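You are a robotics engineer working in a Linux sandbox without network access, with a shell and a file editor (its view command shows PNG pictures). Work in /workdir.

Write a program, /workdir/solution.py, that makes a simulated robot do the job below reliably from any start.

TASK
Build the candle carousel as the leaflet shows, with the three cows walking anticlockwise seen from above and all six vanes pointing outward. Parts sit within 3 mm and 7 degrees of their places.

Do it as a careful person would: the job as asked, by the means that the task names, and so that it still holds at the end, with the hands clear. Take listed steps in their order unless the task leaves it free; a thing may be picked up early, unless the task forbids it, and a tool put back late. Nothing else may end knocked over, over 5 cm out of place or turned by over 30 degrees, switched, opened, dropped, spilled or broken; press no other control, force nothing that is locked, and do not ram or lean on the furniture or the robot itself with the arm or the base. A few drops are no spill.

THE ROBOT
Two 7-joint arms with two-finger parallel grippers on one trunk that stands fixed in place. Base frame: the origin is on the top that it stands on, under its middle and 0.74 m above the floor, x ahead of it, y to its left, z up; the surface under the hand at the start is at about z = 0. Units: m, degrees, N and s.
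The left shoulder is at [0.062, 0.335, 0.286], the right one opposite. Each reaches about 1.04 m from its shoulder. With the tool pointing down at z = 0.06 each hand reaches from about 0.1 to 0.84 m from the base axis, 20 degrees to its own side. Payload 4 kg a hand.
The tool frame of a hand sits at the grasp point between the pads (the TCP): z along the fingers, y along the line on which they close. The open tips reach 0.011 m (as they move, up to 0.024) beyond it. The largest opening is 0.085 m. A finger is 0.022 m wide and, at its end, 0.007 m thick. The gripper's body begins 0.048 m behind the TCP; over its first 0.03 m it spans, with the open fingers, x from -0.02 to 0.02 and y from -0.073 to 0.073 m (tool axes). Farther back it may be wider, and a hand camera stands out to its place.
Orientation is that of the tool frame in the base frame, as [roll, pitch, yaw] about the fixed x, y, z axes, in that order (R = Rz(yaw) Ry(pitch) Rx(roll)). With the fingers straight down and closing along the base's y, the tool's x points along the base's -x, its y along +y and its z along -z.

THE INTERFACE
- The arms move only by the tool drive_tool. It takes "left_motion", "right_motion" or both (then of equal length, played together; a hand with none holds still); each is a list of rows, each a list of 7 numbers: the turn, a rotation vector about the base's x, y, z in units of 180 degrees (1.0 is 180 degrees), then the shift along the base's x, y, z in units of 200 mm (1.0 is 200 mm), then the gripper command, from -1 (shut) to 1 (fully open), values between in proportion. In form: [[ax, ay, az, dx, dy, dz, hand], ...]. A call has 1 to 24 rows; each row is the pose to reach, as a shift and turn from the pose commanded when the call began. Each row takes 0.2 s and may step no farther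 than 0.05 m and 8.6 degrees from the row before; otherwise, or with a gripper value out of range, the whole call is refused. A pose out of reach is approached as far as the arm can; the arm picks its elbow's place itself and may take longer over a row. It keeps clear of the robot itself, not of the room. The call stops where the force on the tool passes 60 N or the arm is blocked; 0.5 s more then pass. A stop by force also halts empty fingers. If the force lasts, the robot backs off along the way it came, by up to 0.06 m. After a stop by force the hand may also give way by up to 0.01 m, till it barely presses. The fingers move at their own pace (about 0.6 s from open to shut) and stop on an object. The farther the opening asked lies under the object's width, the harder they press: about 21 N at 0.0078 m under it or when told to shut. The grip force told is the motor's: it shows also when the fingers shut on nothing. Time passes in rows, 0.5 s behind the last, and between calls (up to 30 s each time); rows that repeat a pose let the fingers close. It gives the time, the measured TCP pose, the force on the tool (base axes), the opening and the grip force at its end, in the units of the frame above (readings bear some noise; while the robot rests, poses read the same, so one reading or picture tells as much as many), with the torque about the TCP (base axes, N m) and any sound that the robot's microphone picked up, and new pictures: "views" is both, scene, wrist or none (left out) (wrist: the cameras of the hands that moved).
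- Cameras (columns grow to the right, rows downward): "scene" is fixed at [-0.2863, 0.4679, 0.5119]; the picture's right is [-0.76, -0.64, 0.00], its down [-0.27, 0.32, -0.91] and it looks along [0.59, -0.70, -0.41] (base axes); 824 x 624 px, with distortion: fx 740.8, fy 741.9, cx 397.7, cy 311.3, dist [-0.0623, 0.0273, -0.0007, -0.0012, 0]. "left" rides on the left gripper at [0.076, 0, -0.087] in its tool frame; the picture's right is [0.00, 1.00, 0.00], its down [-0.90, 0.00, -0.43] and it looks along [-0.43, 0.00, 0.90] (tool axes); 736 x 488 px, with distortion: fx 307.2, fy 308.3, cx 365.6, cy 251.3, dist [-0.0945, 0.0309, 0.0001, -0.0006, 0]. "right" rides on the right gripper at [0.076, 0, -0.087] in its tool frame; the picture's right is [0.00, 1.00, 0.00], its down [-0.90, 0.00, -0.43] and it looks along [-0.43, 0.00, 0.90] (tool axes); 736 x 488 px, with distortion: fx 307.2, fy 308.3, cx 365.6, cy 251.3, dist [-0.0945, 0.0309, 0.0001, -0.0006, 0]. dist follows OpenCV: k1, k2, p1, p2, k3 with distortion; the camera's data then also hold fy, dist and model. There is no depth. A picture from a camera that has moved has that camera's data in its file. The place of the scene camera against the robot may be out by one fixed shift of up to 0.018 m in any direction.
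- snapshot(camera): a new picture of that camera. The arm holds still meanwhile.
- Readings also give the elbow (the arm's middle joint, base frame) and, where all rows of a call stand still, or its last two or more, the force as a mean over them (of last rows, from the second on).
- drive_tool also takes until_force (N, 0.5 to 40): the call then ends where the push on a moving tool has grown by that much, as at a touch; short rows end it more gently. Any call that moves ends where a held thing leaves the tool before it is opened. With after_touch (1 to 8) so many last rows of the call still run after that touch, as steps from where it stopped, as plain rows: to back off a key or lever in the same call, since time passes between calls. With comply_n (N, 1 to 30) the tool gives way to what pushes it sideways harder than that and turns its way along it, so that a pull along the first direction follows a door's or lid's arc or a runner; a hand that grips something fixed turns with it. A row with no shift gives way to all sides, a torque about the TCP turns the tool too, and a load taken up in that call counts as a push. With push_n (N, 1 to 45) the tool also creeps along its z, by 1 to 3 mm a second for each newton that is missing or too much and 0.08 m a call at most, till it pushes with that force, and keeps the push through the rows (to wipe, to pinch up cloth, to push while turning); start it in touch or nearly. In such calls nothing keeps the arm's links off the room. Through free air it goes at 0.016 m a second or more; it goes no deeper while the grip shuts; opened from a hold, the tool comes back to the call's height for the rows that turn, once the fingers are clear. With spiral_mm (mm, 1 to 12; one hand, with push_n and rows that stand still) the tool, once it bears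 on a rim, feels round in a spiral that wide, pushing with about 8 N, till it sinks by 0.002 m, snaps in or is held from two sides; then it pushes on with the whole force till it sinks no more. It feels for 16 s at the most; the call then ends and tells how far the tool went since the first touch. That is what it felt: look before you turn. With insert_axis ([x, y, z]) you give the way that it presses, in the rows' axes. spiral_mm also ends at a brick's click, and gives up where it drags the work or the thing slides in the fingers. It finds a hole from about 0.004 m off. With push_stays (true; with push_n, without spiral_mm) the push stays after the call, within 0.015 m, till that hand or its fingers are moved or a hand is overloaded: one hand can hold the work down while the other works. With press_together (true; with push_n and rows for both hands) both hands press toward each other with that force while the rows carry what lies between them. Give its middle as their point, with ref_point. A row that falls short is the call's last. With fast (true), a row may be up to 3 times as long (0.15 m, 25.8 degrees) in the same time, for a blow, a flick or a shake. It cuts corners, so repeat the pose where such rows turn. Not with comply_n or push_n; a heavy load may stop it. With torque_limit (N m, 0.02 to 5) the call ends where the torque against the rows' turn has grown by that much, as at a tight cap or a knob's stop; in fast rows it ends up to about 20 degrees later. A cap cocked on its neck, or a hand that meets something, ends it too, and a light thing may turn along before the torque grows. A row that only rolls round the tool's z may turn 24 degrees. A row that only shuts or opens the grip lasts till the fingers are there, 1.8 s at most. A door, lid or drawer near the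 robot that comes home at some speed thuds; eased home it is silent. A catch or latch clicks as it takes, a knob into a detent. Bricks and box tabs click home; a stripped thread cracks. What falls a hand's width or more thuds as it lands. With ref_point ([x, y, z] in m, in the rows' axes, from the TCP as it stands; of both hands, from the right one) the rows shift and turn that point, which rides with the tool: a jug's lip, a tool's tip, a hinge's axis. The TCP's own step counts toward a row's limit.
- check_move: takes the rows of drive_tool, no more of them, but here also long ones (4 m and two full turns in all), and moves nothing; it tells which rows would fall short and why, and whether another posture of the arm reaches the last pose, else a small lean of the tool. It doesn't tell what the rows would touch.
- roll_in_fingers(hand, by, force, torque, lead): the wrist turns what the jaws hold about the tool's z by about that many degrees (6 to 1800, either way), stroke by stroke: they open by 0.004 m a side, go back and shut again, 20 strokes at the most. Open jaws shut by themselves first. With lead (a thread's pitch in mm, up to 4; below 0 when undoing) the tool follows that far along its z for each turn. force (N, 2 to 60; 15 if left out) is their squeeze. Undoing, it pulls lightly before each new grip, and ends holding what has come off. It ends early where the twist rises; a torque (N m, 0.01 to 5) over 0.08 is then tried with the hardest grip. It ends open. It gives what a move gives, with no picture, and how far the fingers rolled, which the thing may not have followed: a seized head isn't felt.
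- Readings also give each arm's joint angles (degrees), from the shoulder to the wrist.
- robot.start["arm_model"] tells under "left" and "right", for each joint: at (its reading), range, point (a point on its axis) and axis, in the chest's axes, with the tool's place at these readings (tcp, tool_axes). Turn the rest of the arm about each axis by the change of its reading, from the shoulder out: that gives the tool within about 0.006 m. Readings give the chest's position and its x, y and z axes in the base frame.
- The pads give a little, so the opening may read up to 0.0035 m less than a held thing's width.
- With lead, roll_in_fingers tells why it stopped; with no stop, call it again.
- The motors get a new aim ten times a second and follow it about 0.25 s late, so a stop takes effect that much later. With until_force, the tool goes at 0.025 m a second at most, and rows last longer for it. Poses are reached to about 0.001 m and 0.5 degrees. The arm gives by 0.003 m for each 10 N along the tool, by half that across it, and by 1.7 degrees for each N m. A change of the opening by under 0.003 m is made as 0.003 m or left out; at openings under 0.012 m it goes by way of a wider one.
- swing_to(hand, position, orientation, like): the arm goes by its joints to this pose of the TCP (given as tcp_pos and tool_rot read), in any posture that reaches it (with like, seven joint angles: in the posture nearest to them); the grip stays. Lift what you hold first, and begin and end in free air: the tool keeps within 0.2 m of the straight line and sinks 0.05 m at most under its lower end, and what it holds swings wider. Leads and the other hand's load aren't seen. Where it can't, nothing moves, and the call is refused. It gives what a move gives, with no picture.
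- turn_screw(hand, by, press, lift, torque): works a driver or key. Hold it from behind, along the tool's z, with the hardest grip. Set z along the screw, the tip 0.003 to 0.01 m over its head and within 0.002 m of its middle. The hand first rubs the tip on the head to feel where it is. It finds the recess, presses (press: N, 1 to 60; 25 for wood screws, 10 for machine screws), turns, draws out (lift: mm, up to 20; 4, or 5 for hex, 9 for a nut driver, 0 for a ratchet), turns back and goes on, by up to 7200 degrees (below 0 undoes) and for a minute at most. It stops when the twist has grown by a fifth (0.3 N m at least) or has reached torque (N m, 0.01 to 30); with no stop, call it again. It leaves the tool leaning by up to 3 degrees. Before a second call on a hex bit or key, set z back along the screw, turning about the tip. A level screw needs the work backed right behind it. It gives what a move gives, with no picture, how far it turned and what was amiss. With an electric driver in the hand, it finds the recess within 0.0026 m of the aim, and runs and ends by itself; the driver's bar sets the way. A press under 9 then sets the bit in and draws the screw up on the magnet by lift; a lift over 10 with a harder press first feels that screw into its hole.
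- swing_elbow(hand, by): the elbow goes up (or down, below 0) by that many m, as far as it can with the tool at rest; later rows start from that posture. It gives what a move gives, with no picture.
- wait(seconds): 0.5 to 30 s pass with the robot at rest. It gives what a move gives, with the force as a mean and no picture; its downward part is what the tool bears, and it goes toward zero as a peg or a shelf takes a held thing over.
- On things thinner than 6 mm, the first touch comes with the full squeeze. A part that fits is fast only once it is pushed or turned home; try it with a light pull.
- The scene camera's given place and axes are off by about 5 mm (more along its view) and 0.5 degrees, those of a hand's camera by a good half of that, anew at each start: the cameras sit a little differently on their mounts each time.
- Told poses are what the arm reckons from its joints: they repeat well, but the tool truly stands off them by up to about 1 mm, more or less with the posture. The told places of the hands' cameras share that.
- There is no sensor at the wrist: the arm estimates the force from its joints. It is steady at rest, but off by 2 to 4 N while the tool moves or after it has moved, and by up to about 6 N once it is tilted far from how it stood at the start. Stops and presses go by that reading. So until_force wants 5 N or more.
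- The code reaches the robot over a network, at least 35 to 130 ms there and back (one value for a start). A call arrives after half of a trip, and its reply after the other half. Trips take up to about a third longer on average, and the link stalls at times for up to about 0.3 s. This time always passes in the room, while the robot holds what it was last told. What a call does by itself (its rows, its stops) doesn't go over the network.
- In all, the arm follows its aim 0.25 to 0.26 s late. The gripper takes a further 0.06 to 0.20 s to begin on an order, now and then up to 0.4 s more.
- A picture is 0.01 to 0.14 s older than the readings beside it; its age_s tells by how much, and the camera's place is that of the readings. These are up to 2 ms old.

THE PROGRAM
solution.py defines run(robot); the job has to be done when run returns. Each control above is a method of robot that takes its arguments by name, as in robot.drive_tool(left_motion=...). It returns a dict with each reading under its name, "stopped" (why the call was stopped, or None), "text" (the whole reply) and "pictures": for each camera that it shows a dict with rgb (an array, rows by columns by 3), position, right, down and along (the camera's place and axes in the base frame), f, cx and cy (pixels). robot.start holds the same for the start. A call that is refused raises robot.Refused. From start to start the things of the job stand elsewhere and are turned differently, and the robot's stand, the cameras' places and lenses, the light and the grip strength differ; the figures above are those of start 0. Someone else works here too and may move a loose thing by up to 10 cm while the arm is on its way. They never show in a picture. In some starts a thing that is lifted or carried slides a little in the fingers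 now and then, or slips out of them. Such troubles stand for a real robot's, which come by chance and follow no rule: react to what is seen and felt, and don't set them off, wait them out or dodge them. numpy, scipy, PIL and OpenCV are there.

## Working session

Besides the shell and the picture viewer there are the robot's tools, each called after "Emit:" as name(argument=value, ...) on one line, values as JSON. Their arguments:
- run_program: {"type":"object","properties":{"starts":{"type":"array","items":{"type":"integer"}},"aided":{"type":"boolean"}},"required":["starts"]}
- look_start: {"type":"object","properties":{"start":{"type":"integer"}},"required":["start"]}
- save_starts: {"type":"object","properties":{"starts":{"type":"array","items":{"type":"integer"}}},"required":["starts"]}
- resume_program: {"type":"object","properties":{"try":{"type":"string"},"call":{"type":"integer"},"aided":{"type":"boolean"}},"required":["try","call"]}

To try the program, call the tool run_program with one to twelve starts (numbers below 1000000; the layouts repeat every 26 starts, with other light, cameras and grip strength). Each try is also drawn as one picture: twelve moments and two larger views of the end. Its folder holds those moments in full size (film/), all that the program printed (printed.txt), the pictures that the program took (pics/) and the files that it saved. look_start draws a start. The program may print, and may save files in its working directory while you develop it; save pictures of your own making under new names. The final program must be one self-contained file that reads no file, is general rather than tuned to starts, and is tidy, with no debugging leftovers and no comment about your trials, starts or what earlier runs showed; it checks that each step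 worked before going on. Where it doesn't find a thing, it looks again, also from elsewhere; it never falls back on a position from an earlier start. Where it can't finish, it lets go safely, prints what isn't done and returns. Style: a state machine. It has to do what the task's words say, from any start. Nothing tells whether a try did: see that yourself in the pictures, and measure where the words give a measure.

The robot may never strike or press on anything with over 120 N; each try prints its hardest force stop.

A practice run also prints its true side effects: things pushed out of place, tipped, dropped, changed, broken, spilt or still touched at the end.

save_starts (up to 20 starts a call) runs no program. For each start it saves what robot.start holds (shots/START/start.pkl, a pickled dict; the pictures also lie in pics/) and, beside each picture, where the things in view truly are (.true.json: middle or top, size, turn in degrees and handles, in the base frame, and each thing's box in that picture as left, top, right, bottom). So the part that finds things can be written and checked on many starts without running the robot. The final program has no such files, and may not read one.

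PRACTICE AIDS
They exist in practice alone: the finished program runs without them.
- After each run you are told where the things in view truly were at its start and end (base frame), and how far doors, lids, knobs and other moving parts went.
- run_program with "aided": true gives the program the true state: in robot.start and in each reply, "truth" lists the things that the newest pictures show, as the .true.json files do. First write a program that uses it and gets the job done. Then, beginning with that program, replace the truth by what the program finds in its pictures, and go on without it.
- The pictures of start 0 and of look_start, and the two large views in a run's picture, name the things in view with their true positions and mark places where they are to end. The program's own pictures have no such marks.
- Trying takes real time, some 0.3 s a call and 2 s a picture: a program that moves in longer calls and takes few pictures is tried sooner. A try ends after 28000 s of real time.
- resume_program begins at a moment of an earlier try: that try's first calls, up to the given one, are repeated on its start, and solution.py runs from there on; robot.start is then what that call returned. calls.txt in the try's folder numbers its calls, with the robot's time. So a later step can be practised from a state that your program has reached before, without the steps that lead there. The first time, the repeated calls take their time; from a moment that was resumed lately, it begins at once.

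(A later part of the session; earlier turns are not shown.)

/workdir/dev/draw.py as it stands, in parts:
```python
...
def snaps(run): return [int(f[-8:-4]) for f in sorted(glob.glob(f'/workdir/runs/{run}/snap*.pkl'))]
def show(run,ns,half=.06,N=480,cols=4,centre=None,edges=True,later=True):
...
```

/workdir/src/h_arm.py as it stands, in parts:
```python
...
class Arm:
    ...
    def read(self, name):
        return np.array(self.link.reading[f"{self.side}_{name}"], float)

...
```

```bash
cd /workdir && grep -v -E "step|measure" runs/015_start0/log.txt | cut -c1-220 | head -120
```

```text
[0 0s 0r] CHOOSE 
[0 0s 1r] PICK left platter at [295.65 172.51  91.56] up[-0.18 -0.    0.98] cost 0.64 w8 o22 z[ 0.  0. -1.] x[-1.  0.  0.] tip[  0.   0. 100.]
[7 13s 10r]   sight platter 1 [ 0.51 -0.15 -0.04] mm [0.01 0.07 0.01] deg sup 0.89 cov 0.99
[11 20s 14r] EXAMINE 
[12 20s 15r]   sight platter 1 [-0.09  0.16  0.16] mm [ 0.19 -0.67  0.18] deg sup 0.84 cov 0.97
[12 20s 15r] CARRY seat 0 cost 0.29 w8 o22 z[-0.01 -0.01 -1.  ] x[-1.   -0.    0.01] tip[ 1.22  0.24 99.61]
[20 36s 36r]   sight platter 2 [0.1  0.09 2.93] mm [-0.02 -3.94  0.02] deg sup 0.53 cov 0.94
[21 38s 38r] INSERT 
[205 138s 221r] TROUBLE the platter does not go in
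[205 138s 221r] RECOVER 
[207 142s 225r] EXAMINE 
[208 142s 226r]   sight platter 1 [-0.42  0.61 -4.47] mm [ 1.38 -4.32  2.55] deg sup 0.69 cov 0.97
[208 142s 226r] CARRY seat 0 cost 0.24 w8 o22 z[-0.21  0.   -0.98] x[-0.98  0.07  0.21] tip[17.66 -0.98 97.77]
[217 157s 246r]   sight platter 2 [ 0.92 -0.62  5.45] mm [-1.36 -5.47 -2.54] deg sup 0.51 cov 0.91
[218 158s 247r] INSERT 
[403 250s 453r] TROUBLE the platter slipped in the left hand
[403 250s 453r] RECOVER 
[406 255s 456r] SURVEY 
[459 375s 553r] CHOOSE 
[459 375s 554r] PICK right platter at [ 275.71 -118.98  101.71] up[0.2  0.22 0.96] cost 1.33 w8 o22 z[ 0.  0. -1.] x[-0.71 -0.71  0.  ] tip[  0.   0. 100.]
[465 394s 566r]   sight platter 1 [-0.07 -0.49  0.3 ] mm [-0.36  0.53 -0.05] deg sup 0.89 cov 0.97
[469 400s 571r] EXAMINE 
[470 400s 572r]   sight platter 1 [-0.09  0.41 -0.44] mm [ 1.27 -0.94 -0.02] deg sup 0.86 cov 0.94
[470 400s 572r] CARRY seat 0 cost 0.40 w8 o22 z[-0.02 -0.02 -1.  ] x[-0.71 -0.71  0.03] tip[  1.48   1.97 100.4 ]
[477 414s 590r]   sight platter 2 [-0.66 -0.37  0.54] mm [-0.46 -0.07 -0.01] deg sup 0.82 cov 0.94
[478 415s 592r] INSERT 
[509 433s 621r] RELEASE 
[513 436s 625r] CHOOSE 
[513 436s 629r] PICK left cow at [352.81  16.61   7.2 ] up[ 0.01 -1.   -0.03] cost 6.34 w35 o49 z[ 0.  1. -0.] x[ 0. -0. -1.] tip[-3.3  3.   1.4]
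[518 449s 637r]   sight cow 1 [-0.04 -1.78 -0.47] mm [0.18 0.03 0.66] deg sup 0.80 cov 0.60
[518 449s 637r]   sight cow 1 [ 2.36  0.7  -0.41] mm [ 0.47 -1.58 -2.77] deg sup 0.57 cov 0.38
[522 455s 642r] EXAMINE 
[523 455s 643r]   sight cow 1 [0.2  0.39 1.84] mm [ 0.04 -5.77  0.22] deg sup 0.67 cov 0.54
[523 455s 645r] PASS_ON cost 5.03 w12 o26 z[-0.71  0.   -0.71] x[-0.71  0.    0.71] tip[-6.12  0.   17.88]
[531 477s 669r]   sight cow 2 [ 0.08 -0.08  0.4 ] mm [ 0.32 -0.29 -0.  ] deg sup 0.71 cov 0.70
[538 486s 680r] EXAMINE 
[539 486s 681r]   sight cow 1 [ 2.16 -0.05  0.44] mm [-0.08 -4.66 -0.24] deg sup 0.50 cov -0.06
[539 486s 681r] TROUBLE the cow is not where it was expected
[539 486s 681r] RECOVER 
[539 486s 681r] EXAMINE 
[540 486s 682r]   sight cow 1 [9.17 0.02 3.01] mm [  0.04 -20.06   0.06] deg sup 0.46 cov 0.07
[540 486s 684r] PASS_ON cost 8.68 w35 o49 z[0.   0.97 0.26] x[ 0.    0.26 -0.97] tip[-3.3   2.9   2.18]
[543 490s 689r]   sight cow 2 [-10.71  -1.86  -1.43] mm [-0.02 21.82 -1.46] deg sup 0.73 cov 0.61
[550 499s 700r] EXAMINE 
[551 499s 701r]   sight cow 1 [0.8  5.11 7.61] mm [ 4.55 -4.3   1.45] deg sup 0.71 cov 0.65
[551 499s 702r] PASS_ON cost 3.94 w42 o56 z[ 0.    0.26 -0.97] x[0.   0.97 0.26] tip[ 2.35  1.55 16.3 ]
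[557 510s 716r]   sight cow 2 [-0.27 -2.76 -2.61] mm [-1.04 -1.03  0.67] deg sup 0.73 cov 0.69
[564 520s 727r] EXAMINE 
[565 520s 728r]   sight cow 1 [ 0.85 -6.4   5.29] mm [-20.15   3.37   3.28] deg sup 0.62 cov 0.57
[565 520s 728r] CARRY seat 3 cost 1.02 w42 o56 z[ 0.07  0.57 -0.81] x[0.02 0.82 0.58] tip[ 0.53  3.56 13.39]
[576 550s 755r]   sight cow 2 [-1.03  2.31 -2.71] mm [ 7.36 -1.43 -1.78] deg sup 0.61 cov 0.32
[577 551s 756r] INSERT 
[767 652s 929r] TROUBLE the cow does not go in
[767 652s 929r] RECOVER 
[768 653s 930r] EXAMINE 
[769 653s 931r]   sight cow 1 [ 0.72  5.06 -1.69] mm [11.39 -0.3  -3.55] deg sup 0.66 cov 0.79
[769 653s 931r] CARRY seat 3 cost 0.31 w42 o56 z[-0.02  0.28 -0.96] x[-0.01  0.96  0.28] tip[ 2.32  2.15 18.95]
[779 670s 953r]   sight cow 2 [ 3.63 -5.39  1.24] mm [-12.56  -7.93  -2.08] deg sup 0.53 cov 0.46
[780 671s 955r] INSERT 
[821 696s 992r] RELEASE 
[825 700s 998r] TROUBLE the cow and its seat cannot be made out
[825 700s 998r] RECOVER 
[825 700s 998r] SURVEY 
[878 820s 1081r] CHOOSE 
[878 820s 1082r] PICK left cow at [ 386.07 -125.25   29.48] up[ 0.17 -0.98 -0.1 ] cost 5.84 w35 o49 z[ 0.  1. -0.] x[ 0. -0. -1.] tip[-3.3  0.5 -5.6]
[881 831s 1089r]   sight cow 1 [ 0.   -0.3   0.33] mm [ 0.54 -0.32  1.83] deg sup 0.75 cov 0.64
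[881 831s 1089r]   sight cow 1 [ 2.69  0.46 -0.22] mm [ 0.42 -2.59 -3.21] deg sup 0.53 cov 0.45
[885 837s 1094r] EXAMINE 
[886 837s 1095r]   sight cow 1 [ 0.7  -0.03  0.35] mm [-0.67 -1.03 -0.74] deg sup 0.69 cov 0.62
[886 837s 1096r] PASS_ON cost 3.96 w42 o56 z[ 0.    0.26 -0.97] x[0.   0.97 0.26] tip[ 2.35  1.55 16.3 ]
[894 852s 1113r]   sight cow 2 [-0.52  1.    1.71] mm [0.71 0.4  0.59] deg sup 0.71 cov 0.71
[901 862s 1125r] EXAMINE 
[902 862s 1126r]   sight cow 1 [ 0.42 -0.14  0.29] mm [-1.46 -0.72 -0.15] deg sup 0.67 cov 0.61
[902 862s 1126r] CARRY seat 3 cost 0.47 w42 o56 z[-0.01  0.28 -0.96] x[0.   0.96 0.28] tip[ 1.46  1.25 15.86]
[913 893s 1160r]   sight cow 2 [-0.64 -0.45 -1.34] mm [0.01 1.07 0.97] deg sup 0.64 cov 0.19
[914 894s 1161r] INSERT 
[940 909s 1186r] RELEASE 
[944 912s 1191r] CHOOSE 
[944 912s 1192r] PICK right cow at [ 390.86 -396.67   21.72] up[ 0.   -0.03  1.  ] cost 7.79 w42 o56 z[ 0.   -0.26 -0.97] x[ 0.    0.97 -0.26] tip[ 2.35 -1.55 16.3 ]
[951 928s 1203r]   sight cow 1 [ 0.11 -0.8  -0.74] mm [-1.36 -0.79  0.97] deg sup 0.79 cov 0.84
[951 928s 1203r]   sight cow 1 [ 2.56  0.27 -0.52] mm [-0.24  2.01  1.38] deg sup 0.62 cov 0.34
[955 936s 1209r] EXAMINE 
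[956 936s 1210r]   sight cow 1 [-0.06  1.08  0.  ] mm [ 2.56  0.49 -0.58] deg sup 0.79 cov 0.83
[956 936s 1216r] PASS_ON cost 7.32 w14 o28 z[-0.87  0.    0.5 ] x[-0.5   0.   -0.87] tip[-5.6  0.   2.9]
[957 945s 1224r]   REFUSED swing_to {'hand': 'right', 'position': [0.5521468909551258, -0.1441683193037414, 0.29367634349607824], 'like': [48.61384376459407, 10.327368960281264, 34.403064270386444, 134.71483195127144, 22
[966 960s 1241r]   sight cow 2 [0.54 0.61 0.12] mm [-0.56 -0.25 -0.57] deg sup 0.78 cov 0.77
[973 968s 1252r] EXAMINE 
[974 968s 1253r]   sight cow 1 [ 0.41  0.05 -0.89] mm [-0.    1.14  0.97] deg sup 0.59 cov 0.68
[974 968s 1255r] PASS_ON cost 3.65 w42 o56 z[ 0.    0.26 -0.97] x[0.   0.97 0.26] tip[ 2.35  1.55 16.3 ]
[978 975s 1264r]   sight cow 2 [ 0.56 -0.89  0.37] mm [ 0.3  -3.68 -0.52] deg sup 0.61 cov 0.55
[985 984s 1274r] EXAMINE 
[986 984s 1275r]   sight cow 1 [-0.09  0.06 -0.57] mm [ 0.49  0.95 -0.65] deg sup 0.75 cov 0.75
[986 984s 1275r] CARRY seat 1 cost 0.51 w42 o56 z[ 0.01  0.25 -0.97] x[-0.01  0.97  0.25] tip[ 1.52  1.99 16.97]
[998 1014s 1301r]   sight cow 2 [ 0.58 -6.25  1.3 ] mm [-19.25   0.77   1.09] deg sup 0.45 cov 0.01
[999 1016s 1302r] INSERT 
[1210 1134s 1506r] TROUBLE the cow does not go in
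[1210 1134s 1506r] GIVE_UP 
[1215 1142s 1514r]   STOPPED drive_tool stopped in row 4 (right hand): the force on the tool changed by as much as was asked; the commanded pose now lies on the row's line, as far along as the tool got  
[1222 1159s 1526r] END 2
```

View /workdir/runs/015_start0/film.png

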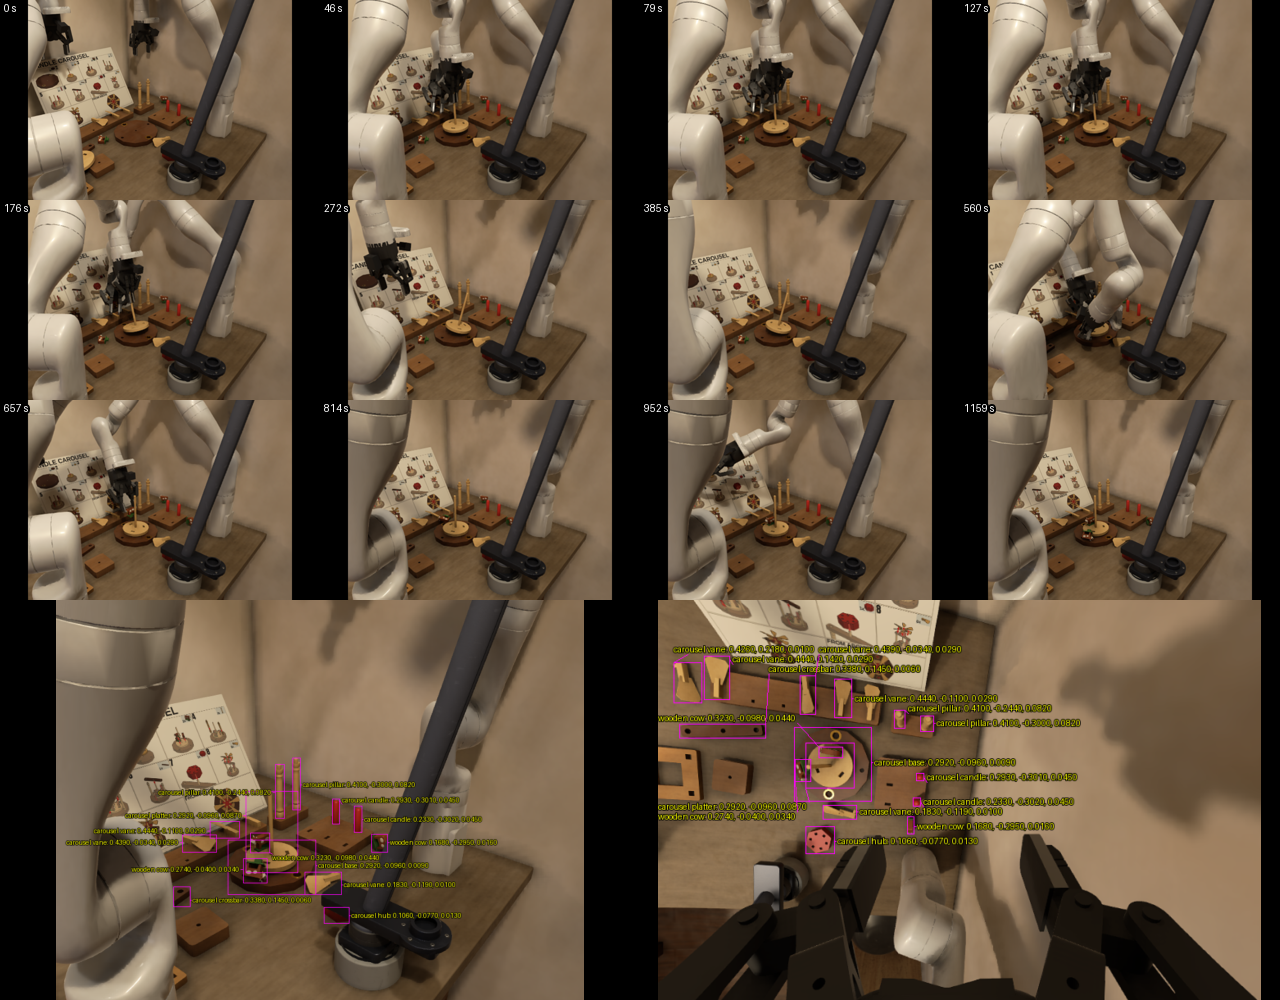

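```bash
cd /workdir && sed -n 6,75p runs/015_start0/log.txt | cut -c1-230
```

```text
[12 20s 15r] CARRY seat 0 cost 0.29 w8 o22 z[-0.01 -0.01 -1.  ] x[-1.   -0.    0.01] tip[ 1.22  0.24 99.61]
[20 36s 36r]   sight platter 2 [0.1  0.09 2.93] mm [-0.02 -3.94  0.02] deg sup 0.53 cov 0.94
[21 38s 38r] INSERT 
[23 38s 40r]   measure: part [0.42 0.16 0.01] mm [-0.51  0.41 -0.38] deg parent [ 0.35 -0.7   0.97] mm [-0.06 -0.1   0.01] deg [0.61 0.87] | off [-0.15  0.4  18.94] mm [ 0.81  0.49 -0.36] deg
[26 39s 43r]   measure: part [-0.31  0.31  0.12] mm [0.2  0.27 0.54] deg parent [0.1  0.08 0.01] mm [ 0.13 -0.02 -0.07] deg [0.62 0.87] | off [-0.13  0.15 15.97] mm [-0.09 -0.35  0.67] deg
[27 40s 43r]    step [-0.37  0.38 14.57] lag [-0.24 -0.13 -0.13] F [0.  0.5 0. ]
[28 41s 45r]    step [-0.07  0.48 13.37] lag [ 0.06 -0.03  0.17] F [-1.1  0.  -0.4]
[29 42s 46r]    step [-0.17  0.37 12.47] lag [-0.04  0.07  0.77] F [-1.   0.2  2.3]
[30 43s 46r]    step [ 0.13  0.28 12.37] lag [ 0.26 -0.23  2.17] F [-1.1  0.6  5.4]
[33 44s 49r]   measure: part [ 0.06 -0.27  0.09] mm [-0.1   0.32 -0.02] deg parent [ 0.01 -0.05  0.01] mm [-0.02 -0.    0.03] deg [0.62 0.88] | off [ 0.15  0.21 16.05] mm [ 0.21 -0.52  0.62] deg
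[36 45s 52r]   measure: part [-0.2   0.02 -0.17] mm [ 0.07 -0.18  0.16] deg parent [-0.2   0.08 -0.07] mm [ 0.03  0.02 -0.02] deg [0.62 0.86] | off [ 0.57  0.13 16.  ] mm [-0.09  0.01  0.32] deg
[39 46s 56r]   measure: part [-0.16 -0.1  -0.15] mm [-0.01 -0.12  0.  ] deg parent [-0.07  0.2  -0.15] mm [-0.02  0.03  0.02] deg [0.62 0.86] | off [ 0.28 -0.02 15.6 ] mm [-0.19  0.04 -0.19] deg
[40 47s 57r]    step [-0.11  0.13 14.4 ] lag [-0.16  0.03 -0.24] F [ 0.5 -0.8 -1.1]
[41 48s 58r]    step [-0.21  0.23 12.7 ] lag [-0.26  0.13 -0.44] F [ 1.5 -0.7 -1.7]
[42 49s 58r]    step [ 0.5   0.12 11.59] lag [ 0.24  0.03 -0.04] F [ 1.3 -0.1 -2.2]
[43 50s 59r]    step [ 0.19  0.03 10.1 ] lag [ 0.14 -0.07 -0.04] F [ 1.7  0.1 -1.5]
[44 50s 60r]    step [0.39 0.13 8.6 ] lag [ 0.34  0.03 -0.04] F [ 2.2  0.7 -1.9]
[45 51s 61r]    step [0.49 0.23 7.3 ] lag [0.44 0.13 0.16] F [ 1.4  0.6 -1.6]
[46 52s 62r]    step [0.59 0.03 5.5 ] lag [ 0.54 -0.07 -0.14] F [ 0.2  0.  -2.5]
[47 53s 64r]    step [ 0.39 -0.17  4.3 ] lag [ 0.34 -0.27  0.16] F [ 0.3  0.6 -2.6]
[48 54s 65r]    step [ 0.59 -0.17  3.4 ] lag [ 0.54 -0.27  0.76] F [-0.3  0.8 -0.7]
[49 54s 65r]    step [ 0.59 -0.27  3.4 ] lag [ 0.54 -0.37  2.26] F [-0.5  1.4  2.3]
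[50 55s 66r]    step [ 0.6  -0.48  3.39] lag [ 0.34 -0.57  3.76] F [-1.3  1.6  5.7]
[53 57s 71r]   measure: part [ 1.45 -0.12 -0.04] mm [-0.19 -0.62 -0.19] deg parent [ 0.12 -0.19  0.11] mm [-0.06 -0.04  0.02] deg [0.63 0.88] | off [-0.76 -0.96 16.54] mm [-0.65  0.57 -0.41] deg
[56 58s 74r]   measure: part [-0.16  0.19  0.61] mm [0.15 0.01 0.46] deg parent [0.08 0.02 0.18] mm [ 0.01 -0.04 -0.02] deg [0.63 0.87] | off [-0.24 -1.18 14.96] mm [-0.01  0.07  0.58] deg
[59 60s 77r]   measure: part [ 0.03 -0.21 -0.18] mm [ 0.1   0.14 -0.39] deg parent [-0.12 -0.07 -0.04] mm [0.03 0.14 0.1 ] deg [0.63 0.83] | off [-0.19 -0.91 16.03] mm [-0.03 -0.19  0.09] deg
[60 61s 78r]    step [ 0.78  0.15 14.83] lag [0.32 0.04 0.09] F [-0.5  0.4  0.7]
[61 61s 78r]    step [ 0.78  0.25 13.13] lag [ 0.32  0.14 -0.11] F [0.4 1.3 0.8]
[62 62s 79r]    step [ 0.78  0.45 11.53] lag [ 0.32  0.34 -0.21] F [0.  0.8 2.1]
[63 63s 81r]    step [ 0.69  0.46 10.76] lag [ 0.62 -0.16  0.49] F [-1.3 -0.9 -1. ]
[64 64s 81r]    step [0.81 0.57 9.06] lag [ 0.72 -0.26  0.29] F [-0.8  0.1 -0.7]
[65 65s 82r]    step [0.18 0.75 7.36] lag [0.12 0.34 0.09] F [-1.8 -0.6  0.4]
[66 66s 83r]    step [0.1  0.88 5.88] lag [0.22 0.04 0.09] F [-0.6  0.4  1.5]
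[67 66s 84r]    step [0.5  0.58 4.48] lag [ 0.62 -0.26  0.19] F [-1.3  0.6  2.2]
[68 67s 85r]    step [0.4  0.58 3.68] lag [ 0.52 -0.26  0.89] F [-1.2  1.4  3.4]
[69 68s 86r]    step [0.5  0.38 3.68] lag [ 0.62 -0.46  2.39] F [-1.5  2.   6.7]
[72 70s 91r]   measure: part [ 1.87 -0.21 -0.13] mm [-1.18 -1.98  0.53] deg parent [ 0.43  0.07 -0.22] mm [-0.08  0.02 -0.08] deg [0.59 0.88] | off [-0.83 -1.67 16.05] mm [-0.97  1.36  0.17] deg
[75 71s 94r]   measure: part [-0.53 -0.08 -0.08] mm [-0.06  0.96 -0.24] deg parent [-0.27  0.05  0.08] mm [ 0.13  0.03 -0.01] deg [0.54 0.82] | off [-0.32  1.29 15.61] mm [ 0.76 -0.09 -0.1 ] deg
[78 72s 97r]   measure: part [-0.17  0.38  0.17] mm [0.19 0.14 0.18] deg parent [0.28 0.17 0.02] mm [ 0.08 -0.14 -0.08] deg [0.53 0.86] | off [ 0.4   0.08 16.2 ] mm [ 0.24 -0.3   0.12] deg
[81 74s 101r]   measure: part [ 0.03 -0.23 -0.19] mm [-0.32 -0.02  0.04] deg parent [-0.3  -0.07  0.11] mm [-0.01  0.13  0.08] deg [0.56 0.82] | off [ 0.22  1.25 15.91] mm [ 0.41 -0.17  0.09] deg
[84 75s 104r]   measure: part [ 0.04 -0.04  0.15] mm [-0.09 -0.38 -0.1 ] deg parent [-0.01  0.06 -0.08] mm [ 0.02 -0.14 -0.05] deg [0.53 0.86] | off [ 0.37  1.18 16.35] mm [0.18 0.23 0.03] deg
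[87 76s 107r]   measure: part [-0.06 -0.06  0.06] mm [ 0.09 -0.1   0.35] deg parent [ 0.05 -0.01 -0.  ] mm [-0.01 -0.02 -0.02] deg [0.51 0.86] | off [-0.6   0.84 16.7 ] mm [-0.01  0.26  0.41] deg
[88 77s 108r]    step [-0.54 -0.77 14.6 ] lag [ 0.26 -0.39 -0.28] F [ 0.  -0.5  0.1]
[89 78s 108r]    step [-0.74 -0.87 13.4 ] lag [ 0.06 -0.49  0.02] F [ 0.1 -0.2  0.6]
[90 79s 109r]    step [-0.45 -1.1  12.57] lag [ 0.16 -0.29  0.72] F [ 2.2 -1.5  2.2]
[91 80s 111r]    step [-0.45 -1.08 12.59] lag [ 0.36 -0.49  2.22] F [ 2.4 -1.4  4.8]
[92 80s 112r]    step [-0.26 -1.49 12.49] lag [ 0.56 -0.69  3.62] F [ 2.1 -0.8  8.4]
[95 81s 115r]   measure: part [ 0.68 -0.13  0.31] mm [ 0.19 -1.4  -0.24] deg parent [ 0.09 -0.09  0.  ] mm [-0.11  0.11  0.09] deg [0.58 0.88] | off [-0.45  0.72 16.42] mm [-1.2   0.6   0.08] deg
[98 83s 118r]   measure: part [0.01 0.04 0.93] mm [-0.23 -0.27 -0.2 ] deg parent [ 0.05 -0.01 -0.06] mm [ 0.13 -0.16 -0.12] deg [0.48 0.85] | off [ 0.34  0.09 16.78] mm [-0.34  0.88  0.04] deg
[101 84s 121r]   measure: part [ 0.23 -0.04  0.2 ] mm [ 0.17 -0.15  0.47] deg parent [-0.12 -0.11 -0.08] mm [-0.08  0.17  0.09] deg [0.58 0.88] | off [ 0.23 -0.64 17.35] mm [-0.42  0.08  0.37] deg
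[104 86s 124r]   measure: part [-0.43  0.5   0.42] mm [0.13 0.03 0.38] deg parent [0.38 0.11 0.13] mm [-0.05 -0.04  0.  ] deg [0.59 0.88] | off [ 0.76  0.69 15.58] mm [0.07 0.15 0.3 ] deg
[107 87s 126r]   measure: part [-0.01 -0.03 -0.22] mm [ 0.05  0.05 -0.06] deg parent [ 0.   -0.02  0.03] mm [ 0.05  0.08 -0.02] deg [0.56 0.86] | off [ 0.27  0.58 15.94] mm [0.   0.04 0.26] deg
[110 88s 129r]   measure: part [ 0.46 -0.03 -0.42] mm [ 0.   -0.13 -0.51] deg parent [-0.2  -0.27 -0.13] mm [-0.05 -0.03  0.02] deg [0.57 0.88] | off [ 0.77  0.59 16.33] mm [ 0.06 -0.31 -0.31] deg
[111 89s 130r]    step [-1.07  1.01 14.24] lag [-0.11 -0.21 -0.03] F [ 0.   0.9 -0.2]
[112 90s 131r]    step [-0.98  0.6  13.93] lag [-0.01 -0.41  1.17] F [0.1 0.8 2.1]
[113 91s 132r]    step [-0.38  0.2  13.83] lag [ 0.59 -0.81  2.57] F [0.3 1.2 6.1]
[116 92s 135r]   measure: part [-0.28 -0.21 -0.09] mm [-0.12 -0.11  0.26] deg parent [-0.03 -0.03 -0.08] mm [-0.05  0.02  0.01] deg [0.58 0.88] | off [ 1.19  0.46 15.73] mm [ 0.   -0.27 -0.07] deg
[119 93s 138r]   measure: part [-0.12  0.12  0.32] mm [0.13 0.08 0.02] deg parent [-0.07  0.27  0.1 ] mm [ 0.02  0.01 -0.01] deg [0.57 0.87] | off [-0.69 -0.15 16.06] mm [-0.06  0.07  0.01] deg
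[120 94s 139r]    step [ 0.45 -0.45 14.56] lag [-0.18  0.04 -0.15] F [-0.5  1.6  1. ]
[121 95s 139r]    step [ 0.55 -0.65 13.96] lag [-0.08 -0.16  0.75] F [-0.6  1.9  1.5]
[122 96s 140r]    step [ 0.95 -0.95 13.86] lag [ 0.32 -0.46  2.15] F [-0.4  2.   4.4]
[123 96s 141r]    step [ 2.25 -1.46 13.64] lag [ 1.42 -0.96  3.45] F [0.5 3.  7.9]
[126 97s 144r]   measure: part [-0.33  0.03  0.28] mm [-0.28  0.25  0.15] deg parent [ 0.01 -0.01  0.1 ] mm [0.02 0.05 0.01] deg [0.57 0.88] | off [-0.31 -0.06 15.74] mm [0.24 0.15 0.15] deg
[129 99s 147r]   measure: part [ 0.29 -0.2  -0.18] mm [ 0.13 -0.15 -0.01] deg parent [ 0.09 -0.13 -0.05] mm [0.05 0.05 0.04] deg [0.57 0.82] | off [-0.29 -1.39 16.74] mm [-0.52  0.05  0.07] deg
[132 100s 150r]   measure: part [-0.21 -0.06  0.1 ] mm [-0.16  0.03  0.04] deg parent [-0.17  0.04 -0.05] mm [-0.03 -0.09 -0.06] deg [0.59 0.87] | off [ 2.78 -0.88 15.56] mm [ 0.21 -0.21  0.15] deg
[135 102s 153r]   measure: part [-0.05  0.23 -0.03] mm [ 0.26  0.18 -0.02] deg parent [ 0.19 -0.09 -0.06] mm [-0.03 -0.05 -0.02] deg [0.58 0.86] | off [ 0.12 -0.38 15.98] mm [ 0.14  0.05 -0.3 ] deg
[138 103s 156r]   measure: part [0.07 0.06 0.17] mm [-0.01 -0.06  0.28] deg parent [0.01 0.14 0.09] mm [-0.03 -0.01 -0.  ] deg [0.58 0.86] | off [ 0.81 -1.08 16.25] mm [0.12 0.08 0.49] deg
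[139 104s 157r]    step [ 0.67  1.2  14.85] lag [ 0.51  0.12 -0.14] F [ 0.1 -0.3 -0.4]
[140 105s 158r]    step [ 0.77  0.9  14.35] lag [ 0.61 -0.18  0.86] F [ 1.1 -0.5  1.4]
[141 106s 159r]    step [ 1.07  0.8  14.15] lag [ 0.91 -0.28  2.16] F [0.6 0.  4. ]
```

```bash
cd /workdir && export OPENBLAS_NUM_THREADS=1 && cat dev/crop.py && cat > tmp/a.py <<'E'
exec(open('/workdir/dev/lib.py').read());exec(open('/workdir/dev/draw.py').read())
show('015_start0',[19,20,25,26],half=.1,N=700,cols=2)
E
python3 tmp/a.py
```

```text
if "Kind" not in globals(): exec(open("/workdir/dev/lib.py").read())
def upview(d,c,half,N=560,gamma=.8):
    """virtual pinhole view centred on c with z up; returns image and its camera"""
    o=np.array(d['position']);a=unit(np.array(c)-o); up=Z if abs(a[2])<.97 else X
    T=frame(a,np.cross(a,up),o); f=N/2/(half/norm(np.array(c)-o))
    v=dict(position=o,along=T[:3,2],right=T[:3,0],down=T[:3,1],f=f,fy=f,cx=N/2,cy=N/2,dist=[0]*5)
    u,w=np.meshgrid(np.arange(N),np.arange(N));P=apply(T,np.stack([(u-N/2)/f,(w-N/2)/f,u*0+1],-1).reshape(-1,3))
    uv,_=proj(d,P);im=cv2.remap(d['rgb'][:,:,::-1].copy(),uv[:,0].reshape(N,N).astype('f4'),uv[:,1].reshape(N,N).astype('f4'),cv2.INTER_CUBIC)
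    return (255*(im/255.)**gamma).astype(np.uint8),v
def grid(ims,cols,out='/workdir/tmp/m.png'):
    ims=list(ims)
    while len(ims)%cols: ims.append(ims[0]*0)
    cv2.imwrite(out,np.vstack([np.hstack(ims[i:i+cols]) for i in range(0,len(ims),cols)]))
def R5(n): return load_pic(glob.glob(f'/workdir/runs/005_start2/pics/{n:03d}_*.png')[0])
```

View /workdir/tmp/m.png

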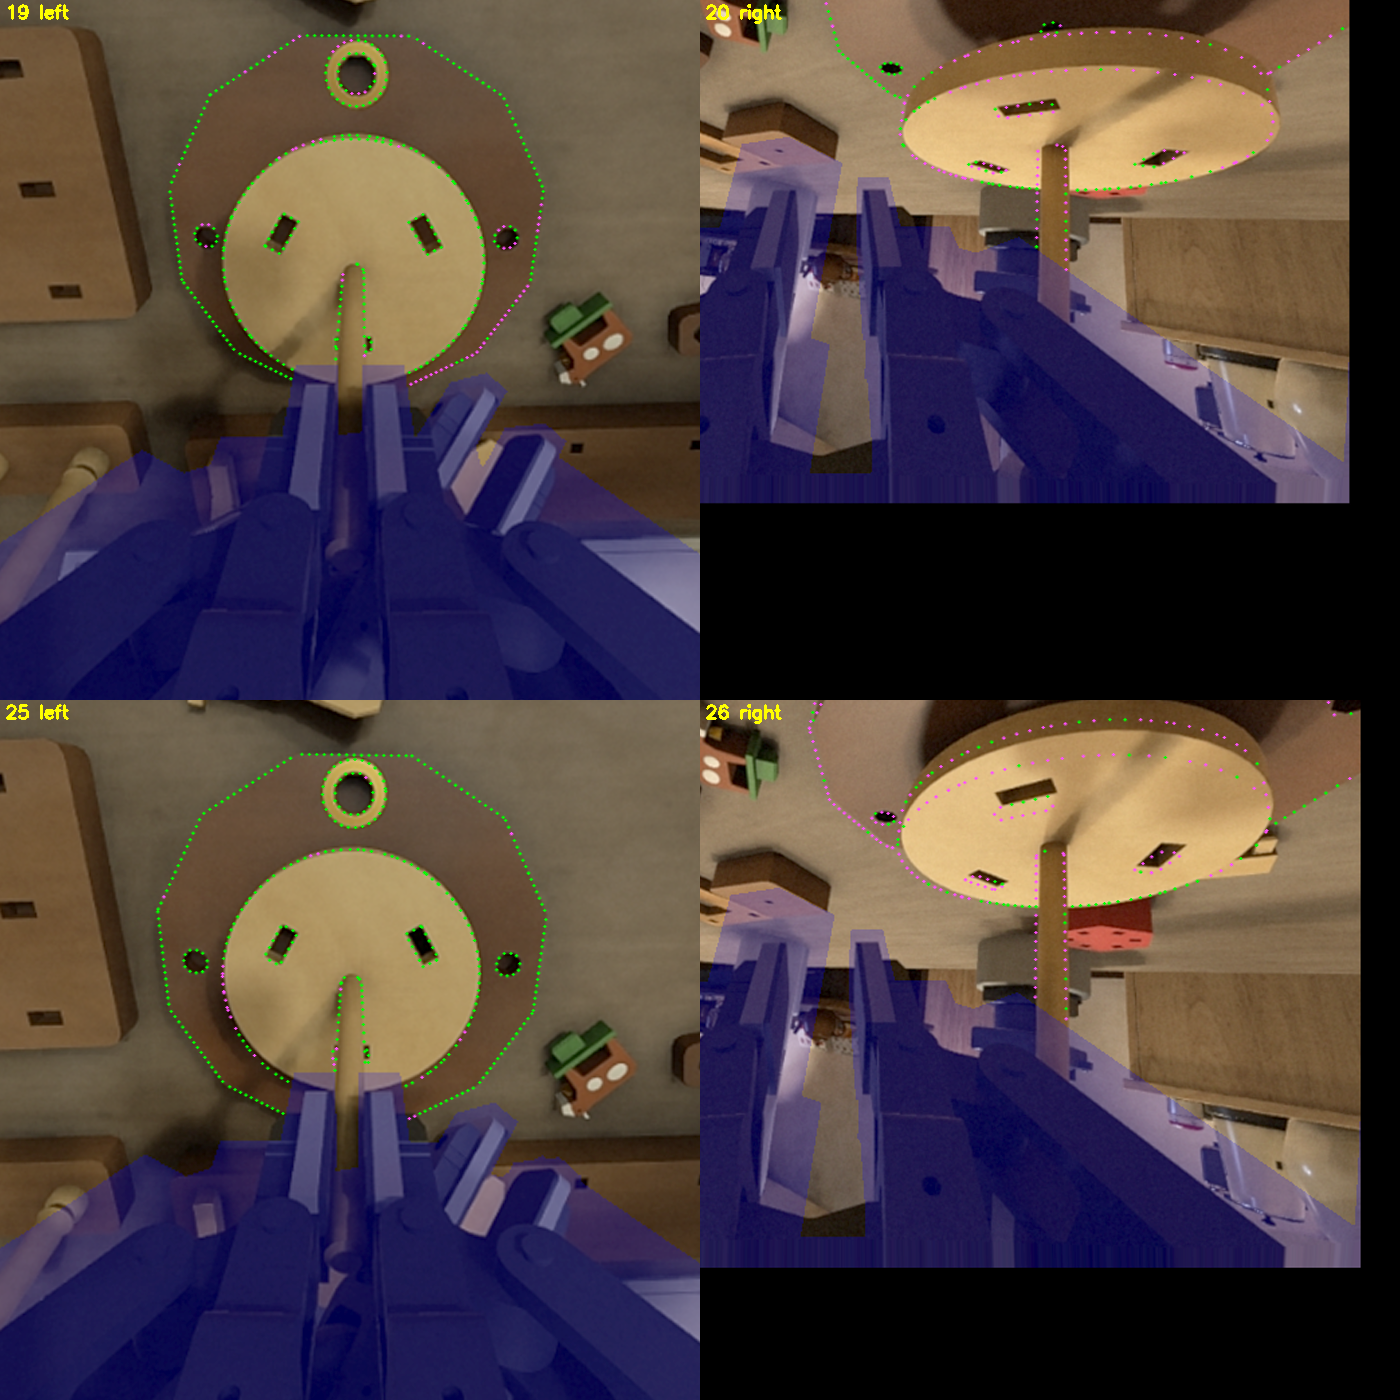

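```bash
cd /workdir && export OPENBLAS_NUM_THREADS=1 && cat > tmp/a.py <<'E'
exec(open('/workdir/dev/lib.py').read());exec(open('/workdir/dev/draw.py').read())
print([n for n in snaps('015_start0') if 515<n<600 or 895<n<1020])
show('015_start0',[539,575,576,582,912,913,918,919,997,998,1003,1004],half=.045,N=400,cols=4)
E
python3 tmp/a.py; awk '/^\[57[67] /,/^\[620 /' runs/015_start0/log.txt | cut -c1-200 | head -40
```

```text
[518, 523, 530, 531, 533, 534, 539, 540, 542, 543, 545, 546, 551, 556, 557, 559, 560, 565, 575, 576, 578, 579, 581, 582, 584, 585, 587, 588, 590, 591, 593, 594, 896, 897, 902, 912, 913, 915, 916, 918, 919, 921, 922, 924, 925, 927, 928, 943, 944, 951, 956, 965, 966, 968, 969, 974, 977, 978, 980, 981, 986, 997, 998, 1000, 1001, 1003, 1004, 1006, 1007, 1009, 1010, 1012, 1013, 1015, 1016]
[576 550s 755r]   sight cow 2 [-1.03  2.31 -2.71] mm [ 7.36 -1.43 -1.78] deg sup 0.61 cov 0.32
[577 551s 756r] INSERT 
[579 551s 757r]   measure: part [-0.02  0.11 -1.45] mm [ 2.21 -2.68  0.41] deg parent [-0.2   0.04 -0.9 ] mm [ 0.09 -0.03 -0.18] deg [0.61 0.95] | off [ 0.26 -0.41 16.7 ] mm [ 1.94 -2.74  0.74] deg
[582 553s 760r]   measure: part [-0.94 -0.64 -0.14] mm [-1.43  1.65 -1.42] deg parent [-0.09  0.15  0.15] mm [-0.02 -0.01  0.13] deg [0.6  0.95] | off [-0.24  0.07 12.61] mm [-1.01  1.65 -1.76] deg
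[585 554s 762r]   measure: part [ 0.47 -0.34 -0.26] mm [-1.46 -0.49  0.75] deg parent [ 0.15 -0.19 -0.15] mm [ 0.01  0.   -0.02] deg [0.58 0.94] | off [-0.62 -0.41 12.55] mm [-2.5   0.44  0.06] deg
[588 555s 764r]   measure: part [0.24 0.24 0.78] mm [-0.06 -0.99  0.68] deg parent [0.17 0.01 0.11] mm [-0.    0.01 -0.04] deg [0.6  0.94] | off [ 0.4  -0.04 13.81] mm [ 0.33 -1.06  0.75] deg
[591 557s 767r]   measure: part [-0.07 -0.27 -0.45] mm [-0.07  0.48 -0.77] deg parent [-0.3  -0.05 -0.08] mm [-0.05  0.02 -0.  ] deg [0.61 0.95] | off [ 0.5  -0.27 12.88] mm [-0.08 -0.21 -0.53] deg
[594 558s 769r]   measure: part [-0.31  0.27  0.16] mm [-0.41  1.19 -0.14] deg parent [0.22 0.15 0.05] mm [ 0.02 -0.01 -0.02] deg [0.6  0.95] | off [-0.13  0.05 12.77] mm [-0.1   1.32 -0.65] deg
[595 559s 770r]    step [-0.07 -0.04 11.77] lag [0.27 0.3  0.22] F [-0.6 -1.1 -0.4]
[596 560s 770r]    step [-0.37 -0.24 10.57] lag [-0.03  0.1   0.52] F [-1.  -0.2  0.4]
[597 561s 771r]    step [ 0.14 -0.17  9.16] lag [0.47 0.1  0.62] F [0.4 1.2 1.7]
[598 561s 772r]    step [ 0.44 -0.07  8.96] lag [0.77 0.2  1.92] F [0.3 0.9 4.6]
[599 562s 773r]    step [ 0.64 -0.11  8.86] lag [0.97 0.1  3.32] F [1.  1.4 6.9]
[602 563s 776r]   measure: part [-0.03  0.16  0.71] mm [ 0.41 -1.38  0.55] deg parent [-0.09 -0.04  0.19] mm [ 0.02 -0.01 -0.68] deg [0.61 0.94] | off [ 0.54  1.11 13.3 ] mm [ 0.29 -0.06  0.57] deg
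[605 565s 779r]   measure: part [ 0.08 -0.07 -0.76] mm [ 0.5   0.   -0.02] deg parent [-0.12 -0.12 -0.05] mm [-0.01  0.   -0.  ] deg [0.61 0.94] | off [-0.11 -0.65 12.82] mm [ 0.29 -0.05  0.15] deg
[608 566s 782r]   measure: part [-0.02 -0.02  0.18] mm [-0.33  0.28  0.11] deg parent [-0.01 -0.01 -0.02] mm [ 0.01 -0.01 -0.01] deg [0.6  0.94] | off [-0.23 -0.46 13.02] mm [-0.04  0.23  0.27] deg
[611 567s 784r]   measure: part [ 0.12  0.1  -0.05] mm [ 0.34 -0.67  0.22] deg parent [-0.02  0.   -0.03] mm [-0.01  0.    0.01] deg [0.58 0.94] | off [-0.09 -0.45 13.09] mm [ 0.3  -0.44  0.48] deg
[614 569s 787r]   measure: part [-0.14  0.02 -0.2 ] mm [-0.18 -0.05  0.04] deg parent [-0.01  0.09 -0.04] mm [ 0.01  0.01 -0.  ] deg [0.59 0.94] | off [-0.28 -0.51 12.64] mm [ 0.11 -0.5   0.53] deg
[617 570s 790r]   measure: part [0.14 0.1  0.4 ] mm [-0.02  0.48 -0.27] deg parent [ 0.1  -0.12  0.06] mm [ 0.03 -0.01 -0.  ] deg [0.61 0.93] | off [-0.01  0.54 13.09] mm [-0.04  0.16 -0.04] deg
[618 571s 790r]    step [-0.77  0.1  11.37] lag [-0.45  0.21 -0.17] F [0.5 0.1 0.8]
[619 572s 791r]    step [-0.84  0.11 10.09] lag [-0.45  0.21  0.03] F [-0.2 -0.7  0.6]
[620 573s 792r]    step [-0.24  0.21  9.19] lag [0.15 0.31 0.63] F [-0.4 -0.8  2.3]
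```

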